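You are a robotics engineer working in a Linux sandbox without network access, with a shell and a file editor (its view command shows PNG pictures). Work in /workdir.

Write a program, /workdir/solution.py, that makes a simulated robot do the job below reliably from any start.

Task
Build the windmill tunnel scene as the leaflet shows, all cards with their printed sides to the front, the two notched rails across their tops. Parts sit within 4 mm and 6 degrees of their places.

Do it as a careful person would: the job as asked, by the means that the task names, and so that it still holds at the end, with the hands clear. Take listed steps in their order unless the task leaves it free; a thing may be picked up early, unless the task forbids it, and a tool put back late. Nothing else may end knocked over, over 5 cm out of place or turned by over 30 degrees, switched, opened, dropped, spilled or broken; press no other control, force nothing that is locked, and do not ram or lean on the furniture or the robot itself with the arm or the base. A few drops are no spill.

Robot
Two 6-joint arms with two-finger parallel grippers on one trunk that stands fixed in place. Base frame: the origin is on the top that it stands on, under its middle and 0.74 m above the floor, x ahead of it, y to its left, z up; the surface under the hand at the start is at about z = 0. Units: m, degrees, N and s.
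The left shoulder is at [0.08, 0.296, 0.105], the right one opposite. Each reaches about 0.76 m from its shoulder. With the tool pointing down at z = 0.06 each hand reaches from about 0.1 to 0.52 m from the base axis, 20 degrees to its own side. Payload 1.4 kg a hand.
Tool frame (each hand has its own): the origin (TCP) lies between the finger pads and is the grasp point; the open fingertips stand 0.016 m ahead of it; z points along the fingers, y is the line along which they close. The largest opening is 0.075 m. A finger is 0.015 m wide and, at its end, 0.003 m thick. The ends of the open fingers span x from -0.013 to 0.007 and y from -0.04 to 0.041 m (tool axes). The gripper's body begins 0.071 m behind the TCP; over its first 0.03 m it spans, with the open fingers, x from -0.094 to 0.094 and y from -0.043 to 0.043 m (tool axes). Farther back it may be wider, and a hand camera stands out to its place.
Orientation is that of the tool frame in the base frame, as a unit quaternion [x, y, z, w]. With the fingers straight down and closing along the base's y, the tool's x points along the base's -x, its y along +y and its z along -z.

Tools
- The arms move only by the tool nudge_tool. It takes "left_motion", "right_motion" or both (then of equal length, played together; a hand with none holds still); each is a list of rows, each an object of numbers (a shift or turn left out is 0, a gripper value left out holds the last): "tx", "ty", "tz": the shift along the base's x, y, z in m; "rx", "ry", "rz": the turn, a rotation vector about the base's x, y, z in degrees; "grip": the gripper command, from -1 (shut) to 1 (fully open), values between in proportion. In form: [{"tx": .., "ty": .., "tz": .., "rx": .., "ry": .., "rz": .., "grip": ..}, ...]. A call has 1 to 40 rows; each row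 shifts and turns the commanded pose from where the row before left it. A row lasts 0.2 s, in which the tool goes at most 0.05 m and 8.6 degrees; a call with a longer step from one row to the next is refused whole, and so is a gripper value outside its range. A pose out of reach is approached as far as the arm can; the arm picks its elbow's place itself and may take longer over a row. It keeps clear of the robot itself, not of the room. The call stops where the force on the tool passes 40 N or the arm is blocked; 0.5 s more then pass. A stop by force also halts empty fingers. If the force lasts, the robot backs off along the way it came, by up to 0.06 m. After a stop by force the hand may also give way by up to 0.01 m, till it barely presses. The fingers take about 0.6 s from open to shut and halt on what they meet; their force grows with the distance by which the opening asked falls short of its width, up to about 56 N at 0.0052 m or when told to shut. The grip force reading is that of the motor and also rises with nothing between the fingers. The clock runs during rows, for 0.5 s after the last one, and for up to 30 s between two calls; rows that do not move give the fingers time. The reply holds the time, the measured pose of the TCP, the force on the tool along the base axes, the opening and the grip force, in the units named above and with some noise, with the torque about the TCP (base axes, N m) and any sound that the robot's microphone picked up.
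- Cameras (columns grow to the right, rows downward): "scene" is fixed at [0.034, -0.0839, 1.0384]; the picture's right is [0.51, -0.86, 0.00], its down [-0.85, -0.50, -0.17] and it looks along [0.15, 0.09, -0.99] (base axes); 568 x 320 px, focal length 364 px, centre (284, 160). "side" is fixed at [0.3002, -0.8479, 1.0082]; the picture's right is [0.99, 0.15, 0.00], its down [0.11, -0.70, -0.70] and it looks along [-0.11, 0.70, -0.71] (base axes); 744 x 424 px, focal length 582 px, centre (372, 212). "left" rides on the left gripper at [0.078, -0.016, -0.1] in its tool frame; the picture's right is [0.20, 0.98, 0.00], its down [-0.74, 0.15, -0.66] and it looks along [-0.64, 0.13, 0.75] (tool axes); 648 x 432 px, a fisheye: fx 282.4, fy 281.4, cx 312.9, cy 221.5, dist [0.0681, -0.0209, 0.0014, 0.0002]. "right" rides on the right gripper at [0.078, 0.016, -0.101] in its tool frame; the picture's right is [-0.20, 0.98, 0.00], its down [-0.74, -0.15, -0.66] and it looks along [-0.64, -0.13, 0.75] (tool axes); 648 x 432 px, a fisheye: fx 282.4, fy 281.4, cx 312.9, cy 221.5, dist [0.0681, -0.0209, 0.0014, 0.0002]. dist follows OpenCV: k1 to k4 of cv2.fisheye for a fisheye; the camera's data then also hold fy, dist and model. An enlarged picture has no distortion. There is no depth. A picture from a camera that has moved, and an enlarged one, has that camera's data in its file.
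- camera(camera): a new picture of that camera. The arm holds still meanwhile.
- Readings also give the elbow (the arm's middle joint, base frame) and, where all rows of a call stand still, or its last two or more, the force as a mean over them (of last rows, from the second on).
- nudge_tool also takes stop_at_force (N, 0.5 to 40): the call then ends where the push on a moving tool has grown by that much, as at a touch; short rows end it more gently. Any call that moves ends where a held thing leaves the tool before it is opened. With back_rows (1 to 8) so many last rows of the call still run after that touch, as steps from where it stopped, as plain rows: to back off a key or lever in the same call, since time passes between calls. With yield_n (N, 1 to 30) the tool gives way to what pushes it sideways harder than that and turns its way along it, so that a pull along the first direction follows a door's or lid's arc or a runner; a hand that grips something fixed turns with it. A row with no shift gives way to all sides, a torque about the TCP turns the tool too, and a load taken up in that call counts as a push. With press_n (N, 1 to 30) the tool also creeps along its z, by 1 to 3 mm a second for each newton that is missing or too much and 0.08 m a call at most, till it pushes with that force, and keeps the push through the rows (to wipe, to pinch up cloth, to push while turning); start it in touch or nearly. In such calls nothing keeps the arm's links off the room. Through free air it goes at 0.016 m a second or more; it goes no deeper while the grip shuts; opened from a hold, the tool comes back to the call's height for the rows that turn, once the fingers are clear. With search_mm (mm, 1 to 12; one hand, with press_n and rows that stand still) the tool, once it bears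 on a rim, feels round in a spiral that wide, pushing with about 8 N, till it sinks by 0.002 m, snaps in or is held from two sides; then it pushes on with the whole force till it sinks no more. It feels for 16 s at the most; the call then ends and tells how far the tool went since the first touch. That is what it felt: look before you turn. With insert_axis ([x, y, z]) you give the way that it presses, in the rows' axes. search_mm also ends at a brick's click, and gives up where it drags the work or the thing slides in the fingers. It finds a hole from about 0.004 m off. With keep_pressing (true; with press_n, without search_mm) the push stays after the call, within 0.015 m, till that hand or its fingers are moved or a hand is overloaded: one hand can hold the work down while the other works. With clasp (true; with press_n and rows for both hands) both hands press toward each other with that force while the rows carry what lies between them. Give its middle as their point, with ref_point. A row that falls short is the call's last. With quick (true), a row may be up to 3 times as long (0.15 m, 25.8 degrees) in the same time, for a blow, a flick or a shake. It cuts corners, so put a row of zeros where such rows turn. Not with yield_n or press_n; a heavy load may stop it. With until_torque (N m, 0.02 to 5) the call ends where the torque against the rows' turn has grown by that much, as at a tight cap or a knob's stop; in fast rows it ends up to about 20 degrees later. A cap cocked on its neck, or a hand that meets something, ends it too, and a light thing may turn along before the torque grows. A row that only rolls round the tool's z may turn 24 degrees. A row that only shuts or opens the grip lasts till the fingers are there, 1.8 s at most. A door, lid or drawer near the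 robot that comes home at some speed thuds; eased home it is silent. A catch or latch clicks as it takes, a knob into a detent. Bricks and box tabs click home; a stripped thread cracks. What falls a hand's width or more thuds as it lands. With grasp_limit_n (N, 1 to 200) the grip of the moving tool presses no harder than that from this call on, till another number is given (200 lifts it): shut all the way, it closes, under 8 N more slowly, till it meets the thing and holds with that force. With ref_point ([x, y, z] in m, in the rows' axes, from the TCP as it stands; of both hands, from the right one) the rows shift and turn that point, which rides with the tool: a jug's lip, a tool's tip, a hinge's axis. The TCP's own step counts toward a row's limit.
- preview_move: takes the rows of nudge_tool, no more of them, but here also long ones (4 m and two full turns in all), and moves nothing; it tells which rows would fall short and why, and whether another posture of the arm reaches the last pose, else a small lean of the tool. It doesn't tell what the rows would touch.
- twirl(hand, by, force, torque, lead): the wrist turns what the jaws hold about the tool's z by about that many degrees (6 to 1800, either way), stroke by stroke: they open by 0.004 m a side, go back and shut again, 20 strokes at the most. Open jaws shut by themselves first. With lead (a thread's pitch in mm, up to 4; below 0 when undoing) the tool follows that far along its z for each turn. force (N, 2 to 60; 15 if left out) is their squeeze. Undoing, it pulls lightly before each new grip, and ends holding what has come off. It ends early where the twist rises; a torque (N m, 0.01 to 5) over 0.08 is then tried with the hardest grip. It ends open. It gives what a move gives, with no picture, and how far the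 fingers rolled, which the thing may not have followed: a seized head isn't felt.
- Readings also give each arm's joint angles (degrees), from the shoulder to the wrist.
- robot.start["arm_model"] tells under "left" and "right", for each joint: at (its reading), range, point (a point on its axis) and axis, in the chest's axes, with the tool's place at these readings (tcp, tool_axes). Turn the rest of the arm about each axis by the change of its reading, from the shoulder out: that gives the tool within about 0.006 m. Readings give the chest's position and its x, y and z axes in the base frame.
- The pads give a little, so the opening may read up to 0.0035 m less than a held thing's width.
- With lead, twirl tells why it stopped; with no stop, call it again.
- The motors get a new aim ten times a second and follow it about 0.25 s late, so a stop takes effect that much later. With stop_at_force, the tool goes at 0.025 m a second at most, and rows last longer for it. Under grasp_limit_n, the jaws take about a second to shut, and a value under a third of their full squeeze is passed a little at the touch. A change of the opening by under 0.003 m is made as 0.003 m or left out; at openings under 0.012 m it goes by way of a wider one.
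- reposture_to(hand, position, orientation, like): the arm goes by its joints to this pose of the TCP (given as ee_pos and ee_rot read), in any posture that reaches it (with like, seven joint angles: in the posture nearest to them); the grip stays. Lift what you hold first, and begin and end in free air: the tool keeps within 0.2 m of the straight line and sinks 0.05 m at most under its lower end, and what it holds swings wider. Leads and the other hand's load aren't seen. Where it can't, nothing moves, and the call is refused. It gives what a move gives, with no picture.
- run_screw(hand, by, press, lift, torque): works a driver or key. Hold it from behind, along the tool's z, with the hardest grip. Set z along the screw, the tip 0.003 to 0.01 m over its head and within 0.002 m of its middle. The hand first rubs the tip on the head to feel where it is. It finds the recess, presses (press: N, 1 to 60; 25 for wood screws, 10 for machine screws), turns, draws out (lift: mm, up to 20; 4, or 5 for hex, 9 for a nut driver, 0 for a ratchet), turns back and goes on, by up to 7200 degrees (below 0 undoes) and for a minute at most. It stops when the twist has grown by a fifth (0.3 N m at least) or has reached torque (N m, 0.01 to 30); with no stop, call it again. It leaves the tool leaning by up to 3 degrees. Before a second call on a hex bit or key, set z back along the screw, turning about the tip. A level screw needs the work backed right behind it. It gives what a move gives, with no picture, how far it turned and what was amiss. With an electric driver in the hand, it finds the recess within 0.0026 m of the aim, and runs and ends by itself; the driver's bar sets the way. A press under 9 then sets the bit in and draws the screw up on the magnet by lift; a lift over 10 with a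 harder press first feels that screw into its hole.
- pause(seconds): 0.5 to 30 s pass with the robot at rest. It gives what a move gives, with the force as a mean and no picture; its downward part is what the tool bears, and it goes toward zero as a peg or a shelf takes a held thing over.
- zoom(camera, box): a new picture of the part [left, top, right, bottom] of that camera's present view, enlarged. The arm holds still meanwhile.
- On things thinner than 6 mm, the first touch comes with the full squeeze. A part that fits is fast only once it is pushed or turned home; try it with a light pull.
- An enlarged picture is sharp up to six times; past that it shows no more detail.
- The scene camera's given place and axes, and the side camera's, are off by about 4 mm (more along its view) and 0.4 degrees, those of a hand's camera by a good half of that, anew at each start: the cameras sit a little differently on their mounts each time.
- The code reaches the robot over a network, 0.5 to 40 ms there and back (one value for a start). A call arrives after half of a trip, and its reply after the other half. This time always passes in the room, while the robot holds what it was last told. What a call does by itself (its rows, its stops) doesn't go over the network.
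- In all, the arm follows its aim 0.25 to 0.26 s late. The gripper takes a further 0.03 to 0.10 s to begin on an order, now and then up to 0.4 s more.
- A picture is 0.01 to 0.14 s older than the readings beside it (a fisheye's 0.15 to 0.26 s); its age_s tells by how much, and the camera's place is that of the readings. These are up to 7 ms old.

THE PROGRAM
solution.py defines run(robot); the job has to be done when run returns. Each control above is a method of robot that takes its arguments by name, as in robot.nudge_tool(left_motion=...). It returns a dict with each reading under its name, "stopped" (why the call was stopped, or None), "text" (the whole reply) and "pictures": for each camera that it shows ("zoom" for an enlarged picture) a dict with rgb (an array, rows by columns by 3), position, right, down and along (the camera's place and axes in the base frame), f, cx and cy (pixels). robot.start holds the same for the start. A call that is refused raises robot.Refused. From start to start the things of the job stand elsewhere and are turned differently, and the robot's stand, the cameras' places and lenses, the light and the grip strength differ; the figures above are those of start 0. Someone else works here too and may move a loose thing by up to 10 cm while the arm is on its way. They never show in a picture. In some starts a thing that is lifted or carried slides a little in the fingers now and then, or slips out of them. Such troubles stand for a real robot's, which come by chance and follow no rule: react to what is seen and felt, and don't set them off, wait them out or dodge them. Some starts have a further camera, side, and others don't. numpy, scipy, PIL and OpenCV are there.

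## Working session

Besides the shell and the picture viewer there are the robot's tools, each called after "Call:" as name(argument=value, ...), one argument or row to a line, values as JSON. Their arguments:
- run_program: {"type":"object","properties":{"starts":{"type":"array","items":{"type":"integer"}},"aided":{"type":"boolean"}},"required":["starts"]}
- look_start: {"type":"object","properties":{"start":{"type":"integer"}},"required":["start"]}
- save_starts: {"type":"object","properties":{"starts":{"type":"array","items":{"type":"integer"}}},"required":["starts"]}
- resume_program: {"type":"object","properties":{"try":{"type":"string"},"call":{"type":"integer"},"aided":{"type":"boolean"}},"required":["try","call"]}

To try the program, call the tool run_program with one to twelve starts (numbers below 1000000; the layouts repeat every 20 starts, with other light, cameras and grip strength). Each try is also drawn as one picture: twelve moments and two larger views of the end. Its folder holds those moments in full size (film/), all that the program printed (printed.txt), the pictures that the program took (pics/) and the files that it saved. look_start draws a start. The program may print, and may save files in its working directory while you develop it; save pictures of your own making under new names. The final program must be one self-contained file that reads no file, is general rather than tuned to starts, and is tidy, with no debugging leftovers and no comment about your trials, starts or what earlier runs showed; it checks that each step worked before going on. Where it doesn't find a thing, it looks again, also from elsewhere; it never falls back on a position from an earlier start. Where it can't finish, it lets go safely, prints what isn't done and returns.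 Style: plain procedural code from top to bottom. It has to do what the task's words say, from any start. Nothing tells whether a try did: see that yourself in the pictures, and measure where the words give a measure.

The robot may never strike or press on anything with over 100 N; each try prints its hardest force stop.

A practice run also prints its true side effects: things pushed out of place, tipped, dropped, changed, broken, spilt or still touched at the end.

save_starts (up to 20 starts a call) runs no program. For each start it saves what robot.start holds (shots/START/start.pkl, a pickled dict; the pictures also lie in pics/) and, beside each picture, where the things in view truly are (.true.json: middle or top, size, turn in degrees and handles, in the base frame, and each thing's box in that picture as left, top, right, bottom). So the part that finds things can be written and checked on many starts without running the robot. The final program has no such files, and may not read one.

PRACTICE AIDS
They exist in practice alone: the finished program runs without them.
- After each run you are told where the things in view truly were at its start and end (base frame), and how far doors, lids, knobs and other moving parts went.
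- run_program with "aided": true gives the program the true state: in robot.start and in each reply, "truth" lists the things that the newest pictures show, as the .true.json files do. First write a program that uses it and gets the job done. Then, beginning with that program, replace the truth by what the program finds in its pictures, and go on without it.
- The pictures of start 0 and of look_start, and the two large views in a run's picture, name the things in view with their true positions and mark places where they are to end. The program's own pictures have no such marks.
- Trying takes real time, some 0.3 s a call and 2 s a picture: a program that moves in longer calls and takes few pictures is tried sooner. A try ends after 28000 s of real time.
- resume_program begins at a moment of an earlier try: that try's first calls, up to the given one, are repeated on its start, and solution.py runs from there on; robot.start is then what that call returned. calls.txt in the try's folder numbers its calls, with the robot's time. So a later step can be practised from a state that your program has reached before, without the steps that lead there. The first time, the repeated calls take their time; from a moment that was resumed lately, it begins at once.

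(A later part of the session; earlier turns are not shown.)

```bash
cd /workdir && ls && wc -l src/*.py dev/debug.py && cat build.sh
```

```text
build.sh
dev
pics
runs
shots
solution.py
src
start0
    89 src/a_geo.py
    81 src/b_arm.py
   152 src/c_shapes.py
   260 src/d_fit.py
   387 src/e_move.py
   194 src/g_look.py
   214 src/g_survey.py
    74 src/g_tune.py
   157 src/h_task.py
   176 src/i_do.py
    95 src/j_run.py
    58 dev/debug.py
  1937 total
#!/bin/bash
# usage: build.sh [extra files]   (development build with debug helpers)
cd /workdir; cat src/[a-z]_*.py dev/debug.py "$@" > solution.py; python3 -c "import ast;ast.parse(open('solution.py').read())"
```

```bash
cd /workdir && cat src/a_geo.py src/b_arm.py src/c_shapes.py
```

```text
"""Builds the windmill tunnel scene: tea light, six scene cards, two rails, title card.

The scene camera finds the parts roughly. A hand camera then fits the parts' known shapes to its
picture, which steers every grasp and every insertion and shows afterwards whether it worked.
Lengths are in metres and angles in radians; a pose is a 4 x 4 matrix.
"""
from contextlib import suppress

import cv2
import numpy as np
from scipy.optimize import least_squares, linear_sum_assignment
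from scipy.spatial import ConvexHull
from scipy.spatial.transform import Rotation

MM = 0.001
DEG = np.pi / 180
X, Y, Z = np.eye(3)


# ---------------------------------------------------------------- poses

def shift(x=0.0, y=0.0, z=0.0):
    T = np.eye(4)
    T[:3, 3] = x, y, z
    return T


def turn(axis, angle, about=(0, 0, 0)):
    """Turn about a unit axis through a point; an array of angles gives an array of poses."""
    a = np.asarray(angle, float)[..., None, None]
    K = np.array([[0, -axis[2], axis[1]], [axis[2], 0, -axis[0]], [-axis[1], axis[0], 0]])
    T = np.zeros(a.shape[:-2] + (4, 4))
    T[..., :3, :3] = np.eye(3) + np.sin(a) * K + (1 - np.cos(a)) * (K @ K)
    T[..., :3, 3] = about - T[..., :3, :3] @ np.asarray(about, float)
    T[..., 3, 3] = 1
    return T


def frame(axes, origin):
    """The pose with these x, y and z axes, made exactly square."""
    T = shift(*origin)
    T[:3, :3] = Rotation.from_matrix(np.array(axes, float).T).as_matrix()
    return T


def on_table(x, y, yaw):
    return shift(x, y) @ turn(Z, yaw)


def inv(T):
    return np.linalg.inv(T)


def moved(T, points):
    return np.asarray(points) @ np.swapaxes(T[..., :3, :3], -1, -2) + (T[..., None, :3, 3] if T.ndim > 2 else T[:3, 3])


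def rotvec(T):
    return Rotation.from_matrix(T[..., :3, :3]).as_rotvec()


def yaw_of(T):
    return np.arctan2(T[1, 0], T[0, 0])


def level(T, height=0.0):
    return on_table(T[0, 3], T[1, 3], yaw_of(T)) @ shift(z=height)


def screw(d):
    """The pose for a shift and a rotation vector, six numbers."""
    T = shift(*d[:3])
    T[:3, :3] = cv2.Rodrigues(np.asarray(d[3:], float))[0]
    return T


def between(A, B, s):
    T = shift(*(A[:3, 3] + s * (B[:3, 3] - A[:3, 3])))
    T[:3, :3] = A[:3, :3] @ Rotation.from_rotvec(s * rotvec(inv(A) @ B)).as_matrix()
    return T


def unit(v):
    return v / (np.linalg.norm(v, axis=-1, keepdims=True) + 1e-12)


def wrap(angle):
    return (angle + np.pi) % (2 * np.pi) - np.pi


# ---------------------------------------------------------------- arm kinematics

JOINTS = [0, 1, 3, 4, 5, 6]                             # the third of the seven readings is fixed
SQUARE = np.array([0, 0, 90, 90, 90, 0]) * DEG          # upper arm upright, tool straight down


def link_poses(arm, q):
    """For joint angles (..., 6): how each of the six links has moved from the model's posture."""
    T, links = np.eye(4), []
    for i in range(6):
        T = T @ turn(arm["axis"][i], q[..., i] - arm["at"][i], arm["point"][i])
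        links.append(T)
    return links


def forward(arm, q):
    return link_poses(arm, q)[-1] @ arm["tool"]


def make_arm(start, side):
    """The arm's model, restated for the square posture."""
    model = start["arm_model"][side]
    chest = frame(start["chest axes"], start["chest position"])
    arm = dict(side=side, at=np.radians(model["at"])[JOINTS], limits=np.radians(model["range"])[JOINTS],
               axis=unit(np.array(model["axis"])[JOINTS] @ chest[:3, :3].T),
               point=moved(chest, np.array(model["point"])[JOINTS]),
               tool=chest @ frame(model["tool_axes"], model["tcp"]))
    links = link_poses(arm, SQUARE)
    arm.update(command=arm["at"].copy(), at=SQUARE, tool=links[-1] @ arm["tool"],
               axis=np.array([np.round(T[:3, :3] @ a) for T, a in zip(links, arm["axis"])]),
               point=np.array([moved(T, p) for T, p in zip(links, arm["point"])]))
    arm["tool"][:3, :3] = np.round(arm["tool"][:3, :3])
    arm["point"][:, 1] = arm["tool"][1, 3] = arm["point"][0, 1]
    arm["point"][5, 2] = arm["point"][4, 2]
    return arm


def inverse(arm, T):
    """Joint angles for tool poses (..., 4, 4), whatever their limits; NaN where the arm is too short."""
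    foot, shoulder, elbow, pitch, _, wrist = arm["point"]
    sign = arm["axis"].sum(axis=1)
    w = T[..., :3, :3] @ moved(inv(arm["tool"]), wrist) + T[..., :3, 3] - foot
    azimuth = np.arctan2(w[..., 1], w[..., 0])
    R = turn(Z, -azimuth)[..., :3, :3] @ T[..., :3, :3] @ arm["tool"][:3, :3].T
    tip = np.arctan2(R[..., 0, 2], R[..., 2, 2])
    lean = np.arcsin(np.clip(-R[..., 1, 2], -1, 1))
    roll = np.arctan2(R[..., 1, 0], R[..., 1, 1])
    upper, fore, hand = [v[2] + 1j * v[0] for v in (elbow - shoulder, pitch - elbow, wrist - pitch)]
    goal = (w[..., 2] + foot[2] - shoulder[2] + 1j * (np.hypot(w[..., 0], w[..., 1]) + foot[0] - shoulder[0])
            - hand * np.exp(1j * tip))
    cosine = (abs(goal) ** 2 - abs(upper) ** 2 - abs(fore) ** 2) / (2 * abs(upper) * abs(fore))
    bend = np.arccos(np.where(abs(cosine) < 1, cosine, np.nan)) - np.angle(fore / upper)
    lift = np.angle(goal) - np.angle(upper + fore * np.exp(1j * np.nan_to_num(bend)))
    return SQUARE + sign * np.stack([azimuth, lift, bend, tip - lift - bend, lean, roll], axis=-1)


def tool_at(arm, q):
    """Where the tool really is at these readings, as far as the calibration tells."""
    return arm["shift"] @ forward(arm, q + arm["error"])


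def tool_of(arm):
    return tool_at(arm, arm["read"])


def joints_for(arm, T):
    """The readings at which the tool would be at T."""
    return inverse(arm, inv(arm["shift"]) @ T) - arm["error"]


def real_joints(arm, q):
    return inverse(arm, tool_at(arm, np.nan_to_num(q)))


def slack(arm, q, bend=0.0):
    """How far the joints, as read and as they really stand, are from a limit or the elbow from the least bend."""
    low, high = arm["limits"].T
    room = lambda q: np.nan_to_num(np.minimum(q - np.maximum(low, [-4, -4, bend, -4, -4, -4]), high - q), nan=-1).min(axis=-1)
    return np.minimum(room(q), room(real_joints(arm, q)) + 1.5 * DEG)


# ---------------------------------------------------------------- the kit's shapes
# Every part has its origin in the middle of its underside, z up and x toward the back of the scene.

ORDER = ["blue", "red", "green", "yellow", "pink", "cream"]         # from the back slot forward
SLOT_X = dict(zip(ORDER + ["title"], np.array([44, 22, 0, -22, -44, -66, -95]) * MM))
BASE_TOP, BASE_FLOOR = 24 * MM, 8 * MM
RACK_TOP, RACK_FLOOR, RACK_PITCH = 19 * MM, 5 * MM, 36 * MM
CARD_W, CARD_H, CARD_T = 130 * MM, 116 * MM, 2.6 * MM
TITLE_W, TITLE_H, TITLE_T = 70 * MM, 36 * MM, 2.3 * MM
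RAIL_L, RAIL_H, RAIL_T, RAIL_Y = 136 * MM, 24 * MM, 12 * MM, 45 * MM
LIGHT_R, LIGHT_H, RECESS_X, RECESS_R = 19 * MM, 17 * MM, 82 * MM, 20.7 * MM
RECESS_FLOOR, RAIL_SEAT = 15.5 * MM, BASE_FLOOR + CARD_H - 14.5 * MM
CHAMFER, SLOT_W = 1 * MM, 2.8 * MM
OUTLINE, LIP = 0, 1             # kinds of edge: between two faces of a part, or round a dark opening


def box_corners(low, high):
    return np.array([[x, y, z] for x in (low[0], high[0]) for y in (low[1], high[1]) for z in (low[2], high[2])])


def prism_edges(ring, across, thickness, closed=True):
    """Edges (end, end, normal, normal, kind) of a flat part; its ring has the material on its left."""
    ring, half, edges = np.array(ring, float), across * thickness / 2, []
    sides = list(zip(ring, np.roll(ring, -1, axis=0)))[:None if closed else -1]
    normals = [unit(np.cross(b - a, across)) for a, b in sides]
    for i, (a, b) in enumerate(sides):
        edges += [(a + s * half, b + s * half, normals[i], s * across, OUTLINE) for s in (-1, 1)]
        if (closed or i) and np.cross(normals[i - 1], normals[i]) @ across > 0.4:
            edges.append((a - half, a + half, normals[i - 1], normals[i], OUTLINE))
    return edges


def block_edges(length, width, bottom, top):
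    ring = [(x * length / 2, y * width / 2, (bottom + top) / 2) for x, y in ((-1, -1), (1, -1), (1, 1), (-1, 1))]
    return prism_edges(ring, Z, top - bottom)


def lip_edges(ring):
    """Edges round an opening in a level top; the second normal points into the opening."""
    ring = np.array(ring, float)
    return [(a, b, Z, unit(np.cross(Z, b - a)), LIP) for a, b in zip(ring, np.roll(ring, -1, axis=0))]


def slot_edges(x, length, width, top):
    return lip_edges([(x + i * width / 2, j * length / 2, top - CHAMFER) for i, j in ((-1, -1), (1, -1), (1, 1), (-1, 1))])


def circle(radius, z, x=0.0, n=20):
    a = np.arange(n) * 2 * np.pi / n
    return np.stack([x + radius * np.cos(a), radius * np.sin(a), z + 0 * a], axis=1)


def make_shape(edges, low, high, colour, probes=(), piece=14 * MM):
    """Cuts the edges into short pieces. Probes are points that show the part's colour."""
    rows = []
    for a, b, n1, n2, kind in edges:
        n = max(1, round(np.linalg.norm(b - a) / piece))
        rows += [np.r_[a + (b - a) * (i + 0.5) / n, (b - a) / n / 2, n1, n2, kind] for i in range(n)]
    return dict(pieces=np.array(rows), low=np.array(low, float), high=np.array(high, float), colour=colour,
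                probes=np.array(probes if colour else (), float).reshape(-1, 3))


def base_shape():
    edges, probes = block_edges(0.218, 0.152, 2 * MM, BASE_TOP), []
    for name, x in SLOT_X.items():
        edges += slot_edges(x, (TITLE_W if name == "title" else CARD_W) + 1 * MM, SLOT_W, BASE_TOP)
    edges += lip_edges(circle(RECESS_R, BASE_TOP - CHAMFER, RECESS_X, 12))
    probes = [(x, y, BASE_TOP) for x in np.arange(-99, 100, 22) * MM for y in np.linspace(-70, 70, 5) * MM]
    shape = make_shape(edges, (-0.109, -0.076, 0), (0.109, 0.076, BASE_TOP), "brown", probes, 20 * MM)
    return {**shape, "floor": BASE_FLOOR, "card slots": [SLOT_X[name] for name in ORDER], "title slots": []}


def rack_shape(slots):
    """The rack with four slots has a short one in front, for the title card."""
    length, x = slots * RACK_PITCH - 8 * MM, (np.arange(slots) - (slots - 1) / 2) * RACK_PITCH
    edges = block_edges(length, 0.148, 0, RACK_TOP)
    for at in x:
        edges += slot_edges(at, (CARD_W if at in x[-3:] else TITLE_W) + 2.4 * MM, SLOT_W, RACK_TOP)
    shape = make_shape(edges, (-length / 2, -0.074, 0), (length / 2, 0.074, RACK_TOP), None, piece=18 * MM)
    return {**shape, "floor": RACK_FLOOR, "card slots": x[-3:], "title slots": x}


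def card_shape(colour):
    w, h = CARD_W / 2, CARD_H
    notch = np.array([(8.5, 0), (6.5, 2), (6.5, 5), (-6.5, 5), (-6.5, 2), (-8.5, 0)]) * MM
    ring = [(-w, 0), (w, 0), (w, h)] + [(c + y, h - d) for c in (RAIL_Y, -RAIL_Y) for y, d in notch] + [(-w, h)]
    probes = [(0, y * MM, h) for y in (-62, -56, *range(-34, 35, 5), 56, 62)]
    return make_shape(prism_edges([(0, y, z) for y, z in ring], X, CARD_T), (-CARD_T / 2, -w, 0), (CARD_T / 2, w, h),
                      colour, probes)


def title_shape():
    w, h = TITLE_W / 2, TITLE_H
    edges = prism_edges([(0, -w, 0), (0, w, 0), (0, w, h), (0, -w, h)], X, TITLE_T)
    return make_shape(edges, (-TITLE_T / 2, -w, 0), (TITLE_T / 2, w, h), "white",
                      [(0, y * MM, h - 2 * MM) for y in range(-30, 31, 6)], 8 * MM)


def rail_shape():
    notch = [(-5.8, 0), (-1.4, 5.8), (-1.4, 9.5), (1.4, 9.5), (1.4, 5.8), (5.8, 0)]
    ring = [(-68, 0)] + [(c + x, z) for c in range(-55, 56, 22) for x, z in notch] + [(68, 0), (68, 24), (-68, 24)]
    edges = [e for e in prism_edges([(x * MM, 0, z * MM) for x, z in ring], -Y, RAIL_T)
             if e[0][1] == e[1][1] or abs(e[0][0]) > 65 * MM]           # not those that cross inside the notches
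    edges += [e for e in edges if min(abs(e[0][0]), abs(e[1][0])) > 65 * MM]            # the ends count twice
    return make_shape(edges, (-RAIL_L / 2, -RAIL_T / 2, 0), (RAIL_L / 2, RAIL_T / 2, RAIL_H), None, piece=12 * MM)


def light_shape():
    r = LIGHT_R
    return make_shape(prism_edges(circle(r * 1.02, LIGHT_H / 2), Z, LIGHT_H), (-r, -r, 0), (r, r, LIGHT_H), "white",
                      circle(r * 0.7, LIGHT_H, n=10), 20 * MM)


def thing(name, kind, shape, T=shift(z=-1), on=None, rest=None):
    """A part, with the base or rack that it stands in, its seat's pose there, and how far off its pose may be."""
    return dict(name=name, kind=kind, shape=shape, T=T, on=on, rest=rest, doubt=5 * MM, missed=0, failures=[],
                home=False)


def make_kit():
    """The base and the full racks, kept under the table till they are found. The cards get their names later."""
    parts = [thing("base", "base", base_shape())]
    for rack in (thing("rack 2", "rack", rack_shape(4)), thing("rack 1", "rack", rack_shape(3))):
        parts.append(rack)
        for x in rack["shape"]["title slots"]:
            name, kind, shape = (("card %d" % len(parts), "card", card_shape(None)) if x in rack["shape"]["card slots"]
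                                 else ("title", "title", title_shape()))
            parts.append(thing(name, kind, shape, on=rack["name"], rest=shift(x, 0, RACK_FLOOR)))
    return {part["name"]: part for part in parts}


def loose_parts():
    parts = [thing("light", "light", light_shape())] + [thing("rail %d" % n, "rail", rail_shape()) for n in (1, 2)]
    return {part["name"]: part for part in parts}


# The finger, seen from the side: distance from its tip, its thickness, and its far edge along the tool's x.
FINGER = np.array([[0, 2.5, -8], [12, 4.5, -19], [25, 7.5, -31], [35, 11, -39], [45, 15, -49], [57, 20, -62],
                   [70, 26, -94], [88, 28, -99]]) * MM
TIP = 16 * MM


def hand_hulls(opening):
    """Convex pieces of the gripper in the tool frame, as corner points."""
    hulls = [box_corners((-0.1, -0.047, -0.097), (0.007, 0.047, -0.073))]
    for s in (-1, 1):
        for part in (FINGER[:3], FINGER[2:6], FINGER[5:]):
            hulls.append(np.array([(x, s * (opening / 2 + y), TIP - d) for d, thick, far in part
                                   for x in (far, 7 * MM) for y in (0, thick)]))
    return hulls
```

```bash
cd /workdir && cat src/d_fit.py
```

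```text
# ---------------------------------------------------------------- pictures and shape fitting

# Colours as (log red/green, log green/blue), with their spreads.
COLOURS = dict(blue=((-0.16, -0.24), (0.13, 0.13)), red=((0.80, 0.26), (0.16, 0.14)),
               green=((-0.21, 0.58), (0.14, 0.16)), yellow=((0.29, 0.93), (0.12, 0.22)),
               pink=((0.50, 0.06), (0.13, 0.11)), cream=((0.16, 0.25), (0.08, 0.10)),
               white=((0.11, 0.16), (0.08, 0.08)), brown=((0.35, 0.31), (0.08, 0.09)),
               wood=((0.23, 0.35), (0.08, 0.09)))


def make_view(picture):
    rgb = cv2.GaussianBlur(picture["rgb"].astype(np.float32), (0, 0), 0.8)
    r, g, b = cv2.split(np.log(rgb + 6))
    return dict(T=frame([picture["right"], picture["down"], picture["along"]], picture["position"]),
                f=picture["f"], centre=np.array([picture["cx"], picture["cy"]]) - 0.5, rgb=picture["rgb"],
                size=np.array(rgb.shape[1::-1]), tone=cv2.merge([(r + g + b) / 3, r - g, g - b]), maps={})


def cropped(view, points, border=60):
    """The part of a view round these points."""
    uv = project(view, points)
    low = np.clip(uv.min(axis=0) - border, 0, view["size"] - border).astype(int)
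    high = np.clip(uv.max(axis=0) + border, low + border, view["size"]).astype(int)
    part = np.s_[low[1]:high[1], low[0]:high[0]]
    return dict(view, centre=view["centre"] - low, size=high - low, tone=view["tone"][part].copy(), rgb=view["rgb"][part], maps={})


def project(view, points):
    c = (points - view["T"][:3, 3]) @ view["T"][:3, :3]
    return view["centre"] + view["f"] * c[..., :2] / np.maximum(c[..., 2:], 0.01)


def within(view, uv, border=3):
    return ((uv > border) & (uv < view["size"] - 1 - border)).all(axis=-1)


def sample(image, uv):
    flat = uv.reshape(-1, uv.shape[-2], 2).astype(np.float32)
    return cv2.remap(image, flat, None, cv2.INTER_LINEAR, borderMode=cv2.BORDER_REPLICATE).reshape(
        uv.shape[:-1] + image.shape[2:])


def likeness(view, colour):
    """A picture, 0 to 1, of how well each pixel has that colour."""
    if colour not in view["maps"]:
        middle, spread = COLOURS[colour]
        off = (view["tone"][..., 1:] - np.float32(middle)) / np.float32(spread)
        view["maps"][colour] = 1 / (1 + ((off ** 2).sum(axis=-1) / 2.5) ** 2)
    return view["maps"][colour]


def edge_maps(view, blur):
    """Eight pictures of the sharp edges, by their direction, each spread out by blur pixels."""
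    if ("edges", blur) not in view["maps"]:
        gx, gy = [cv2.Sobel(view["tone"], cv2.CV_32F, i, 1 - i, scale=1 / 8) for i in (1, 0)]
        xx, yy, xy = (gx * gx).sum(axis=-1), (gy * gy).sum(axis=-1), (gx * gy).sum(axis=-1)
        strength = (xx + yy) / (xx + yy + 0.04 ** 2)
        twice = np.arctan2(2 * xy, xx - yy)
        disc = cv2.getStructuringElement(cv2.MORPH_ELLIPSE, (blur | 1, blur | 1))
        maps = (cv2.GaussianBlur(cv2.dilate(strength * np.maximum(np.cos(twice - k * np.pi / 4), 0) ** 2, disc),
                                 (0, 0), blur / 2) for k in range(8))
        view["maps"]["edges", blur] = np.array([np.float16(m - 0.7 * cv2.blur(m, (12 * blur + 1,) * 2)) for m in maps])
    return view["maps"]["edges", blur]


def solid(T, corners, grow=0.0):
    """The planes of a convex piece that can hide other things."""
    planes = ConvexHull(moved(T, corners)).equations
    planes[:, 3] -= grow
    return planes


def solid_of(item, grow=0.0):
    return solid(item["T"], box_corners(item["shape"]["low"], item["shape"]["high"]), grow)


def hidden(eye, points, solids):
    blocked = np.zeros(len(points), bool)
    for planes in solids:
        start, slope = planes[:, :3] @ eye + planes[:, 3], (points - eye) @ planes[:, :3].T
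        t = -start / np.where(slope == 0, 1e-12, slope)
        enter, leave = np.where(slope < 0, t, 0).max(axis=1), np.where(slope >= 0, t, 1).min(axis=1)
        blocked |= np.maximum(enter, 0) < np.minimum(leave, 1) - 1e-6
    return blocked


def visible_pieces(view, items, solids):
    """The edge pieces of these things that the picture should show."""
    eye, found = view["T"][:3, 3], []
    own = [solid_of(item, 0.3 * MM) for item in items]
    for i, item in enumerate(items):
        rows, R = item["shape"]["pieces"].copy(), item["T"][:3, :3]
        half, n1, n2 = rows[:, 3:6] @ R.T, rows[:, 6:9] @ R.T, rows[:, 9:12] @ R.T
        lip, ray = rows[:, 12] == LIP, unit(eye - moved(item["T"], rows[:, :3]))
        f1, f2 = (n1 * ray).sum(axis=1), (n2 * ray).sum(axis=1)
        # Seen from a low angle, an opening begins at the top of its chamfer.
        rows[:, :3] += (lip & (f2 < -f1))[:, None] * CHAMFER * (rows[:, 6:9] - rows[:, 9:12])
        p = moved(item["T"], rows[:, :3])
        ends = project(view, np.stack([p - half, p + half]))
        normal = unit((ends[1] - ends[0]) @ [[0, 1], [-1, 0]])
        outward = np.where(lip[:, None], -n2, n1 + n2)
        facing = np.sign(((project(view, p + 0.1 * MM * outward) - project(view, p)) * normal).sum(axis=1))
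        crease = ~lip & (np.minimum(f1, f2) > 0)
        use = np.where(lip, (f1 > 0.25) & (f2 < 0.02), np.maximum(f1, f2) > 0)
        use &= within(view, ends).all(axis=0) & (np.linalg.norm(ends[1] - ends[0], axis=1) > 3)
        # Where a face is seen edge on, its two edges merge; keep the outer one.
        use &= ~crease | (np.minimum(f1, f2) > 0.04) & (abs((n1 * n2).sum(axis=1)) < 0.9)
        for planes in own[:i] + own[i + 1:]:                        # the lip of a filled slot is not plain
            use &= ~lip | ((p @ planes[:, :3].T + planes[:, 3]).max(axis=1) > 2 * MM)
        in_front = solids + own[:i] + own[i + 1:] + [solid_of(item, -0.3 * MM)] * (item["kind"] == "rail")
        for end in (-0.7, 0.7):
            use[use] = ~hidden(eye, (p + end * half + 0.6 * MM * ray)[use], in_front)
        weight = np.where(crease, 0.5, 1.0)
        found.append(np.c_[rows[:, :6], facing, lip, crease, weight, np.full(len(p), i)][use])
    rows = np.vstack(found)
    return dict(middle=rows[:, :3], half=rows[:, 3:6], facing=rows[:, 6], lip=rows[:, 7] > 0, crease=rows[:, 8] > 0,
                weight=rows[:, 9], owner=rows[:, 10].astype(int))


def freedom(F, shifts, turns, members):
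    """Lets the things numbered in members move together, by these spreads along and about F's axes."""
    return dict(F=F, spread=np.r_[np.ones(3) * shifts, np.ones(3) * turns], members=list(members))


def displacement(free, z):
    return free["F"] @ screw(z * free["spread"]) @ inv(free["F"])


def poses_at(items, freedoms, z):
    poses = np.array([item["T"] for item in items])
    for free, part in zip(freedoms, z.reshape(-1, 6)):
        poses[free["members"]] = displacement(free, part) @ poses[free["members"]]
    return poses


def placed(poses, owner, points):
    return np.einsum("nij,nj->ni", poses[owner, :3, :3], points) + poses[owner, :3, 3]


def pixel_rates(view, freedoms, owner, points):
    """How each point moves in the picture with each freedom: (points, 2, freedoms)."""
    rates = []
    for free in freedoms:
        axes, arm = free["F"][:3, :3].T, points - free["F"][:3, 3]
        motion = np.concatenate([axes[:, None] + 0 * arm, np.cross(axes[:, None], arm)])
        rates.append(motion * free["spread"][:, None, None] * np.isin(owner, free["members"])[:, None])
    return ((project(view, points + 1e-3 * np.concatenate(rates)) - project(view, points)) * 1e3).transpose(1, 2, 0)


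def find_edges(view, items, pieces, poses, reach):
    """Looks across each piece for edges: their strength at each offset in pixels, from -reach to reach."""
    owner = pieces["owner"]
    p = placed(poses, owner, pieces["middle"])
    uv = project(view, p)
    along = project(view, placed(poses, owner, pieces["middle"] + pieces["half"])) - uv
    normal = unit(along @ [[0, 1], [-1, 0]]) * pieces["facing"][:, None]
    across = np.arange(-reach - 3, reach + 4)
    grid = (uv[:, None, None] + np.linspace(-0.7, 0.7, 7)[:, None, None] * along[:, None, None]
            + across[:, None] * normal[:, None, None])
    tone = sample(view["tone"], grid).mean(axis=1)
    slope = (tone[:, 4:-2] - tone[:, 2:-4]) / 2
    strength = np.linalg.norm(slope, axis=-1)
    strength[pieces["lip"]] = np.maximum(slope[pieces["lip"], :, 0], 0)
    for i, item in enumerate(items):
        mine = (owner == i) & ~pieces["lip"] & ~pieces["crease"]
        if item["shape"]["colour"] and mine.any():
            like = sample(likeness(view, item["shape"]["colour"]), grid[mine]).mean(axis=1)
            inner, outer = np.maximum(like[:, :-6], like[:, 1:-5]), like[:, 6:]
            strength[mine] *= np.clip(0.6 + inner - outer, 0.2, 1)
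    return p, normal, strength * within(view, uv)[:, None]


def refine(view, items, freedoms, pieces, z, widths):
    """Pulls the pieces onto the nearest edges, ever more strictly. Gives z, each piece's match, z's covariance."""
    for width in widths:
        reach = int(2.5 * width + 2)
        p, normal, strength = find_edges(view, items, pieces, poses_at(items, freedoms, z), reach)
        rates = np.einsum("ni,nik->nk", normal, pixel_rates(view, freedoms, pieces["owner"], p))
        left, middle, right = strength[:, :-2], strength[:, 1:-1], strength[:, 2:]
        peak = (middle > left) & (middle >= right)
        offset = np.arange(1 - reach, reach) + peak * 0.5 * (left - right) / np.minimum(left + right - 2 * middle, -1e-9)
        sure = peak * middle ** 2 / (middle ** 2 + 0.015 ** 2)
        step = np.zeros_like(z)
        for _ in range(3):
            near = sure * np.exp(-0.5 * ((offset - (rates @ step)[:, None]) / width) ** 2)
            vote = near * np.sqrt(middle)
            aim = (vote * offset).sum(axis=1) / (vote.sum(axis=1) + 1e-12)
            weight = near.max(axis=1) * pieces["weight"] / (0.5 * width + 0.3) ** 2
            normal_matrix = rates.T @ (rates * weight[:, None]) + np.eye(len(z))
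            step = np.linalg.solve(normal_matrix, rates.T @ (weight * aim) - z)
        z = z + step
    return z, near.max(axis=1), inv(normal_matrix)


def rough_starts(view, items, freedoms, pieces, solids, count):
    """Tries many displacements on blurred edge and colour pictures; gives the best distinct ones."""
    rng, poses = np.random.default_rng(0), np.array([item["T"] for item in items])
    pick = rng.permutation(len(pieces["owner"]))[:220]
    owner = pieces["owner"][pick]
    points = placed(poses, owner, pieces["middle"][pick])
    along = project(view, placed(poses, owner, (pieces["middle"] + pieces["half"])[pick])) - project(view, points)
    layer = np.round(np.arctan2(along[:, 0], -along[:, 1]) * 8 / np.pi).astype(int) % 8
    weight, colours = pieces["weight"][pick], []
    own = [solid_of(item) for item in items]
    for i, item in enumerate(items):
        probes = moved(item["T"], item["shape"]["probes"])
        probes = probes[within(view, project(view, probes)) & ~hidden(view["T"][:3, 3], probes, solids + own[:i] + own[i + 1:])]
        if len(probes):
            points, owner = np.vstack([points, probes]), np.r_[owner, [i] * len(probes)]
            layer, weight = np.r_[layer, [8 + len(colours)] * len(probes)], np.r_[weight, [0.7] * len(probes)]
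            colours.append(likeness(view, item["shape"]["colour"]))
    uv = project(view, points).astype(np.float32)
    rates = pixel_rates(view, freedoms, owner, points).reshape(2 * len(uv), -1).astype(np.float32)
    metric = rates.T @ rates / len(uv)
    # Only the directions that move the picture are searched.
    size, directions = np.linalg.eigh(metric)
    directions, size = directions[:, size > 1], np.sqrt(size[size > 1])
    if not len(size):
        return [np.zeros(len(metric))]

    def rated(maps, z):
        at = uv + ((z @ directions.T).astype(np.float32) @ rates.T).reshape(len(z), -1, 2)
        at = np.clip(at + 0.5, 0, view["size"] - 1).astype(np.int32)
        return maps[layer, at[..., 1], at[..., 0]] @ weight - 0.3 * (z ** 2).sum(axis=1)

    z = rng.standard_normal((6000 if size.max() > 12 else 1500, len(size))) * 1.15
    for blur in (9, 5, 3):
        maps = np.concatenate([edge_maps(view, blur)] + [np.float16(cv2.GaussianBlur(c, (0, 0), blur / 2))[None] for c in colours])
        for _ in range(2):
            score = np.concatenate([rated(maps, z[i:i + 500]) for i in range(0, len(z), 500)])
            best = []
            for _ in range(6 * count):
                best.append(z[score.argmax()])
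                score[np.linalg.norm((z - best[-1]) * size, axis=1) < blur] = -np.inf
            best = np.array(best)
            z = np.repeat(best, 40, axis=0)
            z = np.vstack([best, z + rng.standard_normal(z.shape) * np.minimum(0.6 * blur / size, 0.6)])
    return list(best[:count] @ directions.T)


def fit(view, items, freedoms, solids=(), starts=5, z=None):
    """Fits the things to the picture. Gives their poses, how well each matches (0 to 1) and each freedom's move."""
    solids, z = list(solids), np.zeros(6 * len(freedoms)) if z is None else z
    at = lambda z: [dict(item, T=T) for item, T in zip(items, poses_at(items, freedoms, z))]
    pieces = visible_pieces(view, at(z), solids)
    if len(pieces["owner"]) > 5:
        tries = [refine(view, items, freedoms, pieces, start, (4, 2.5, 1.5, 1) if starts else (2.5, 1.5))
                 for start in [z] + (rough_starts(view, items, freedoms, pieces, solids, starts) if starts else [])]
        z = max(tries, key=lambda t: t[1] @ pieces["weight"] - 0.3 * t[0] @ t[0])[0]
        pieces = visible_pieces(view, at(z), solids)
    match, covariance = np.zeros(len(pieces["owner"])), np.eye(len(z))
    if len(match) > 5:
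        z, match, covariance = refine(view, items, freedoms, pieces, z, (2, 1.3, 1, 1))
    seen = np.bincount(pieces["owner"], pieces["weight"], len(items))
    good = np.bincount(pieces["owner"], pieces["weight"] * match, len(items))
    return dict(poses=poses_at(items, freedoms, z), match=good / (seen + 1), seen=seen, z=z, covariance=covariance,
                moves=[displacement(free, part) for free, part in zip(freedoms, z.reshape(-1, 6))],
                pieces=pieces, piece_match=match)
```

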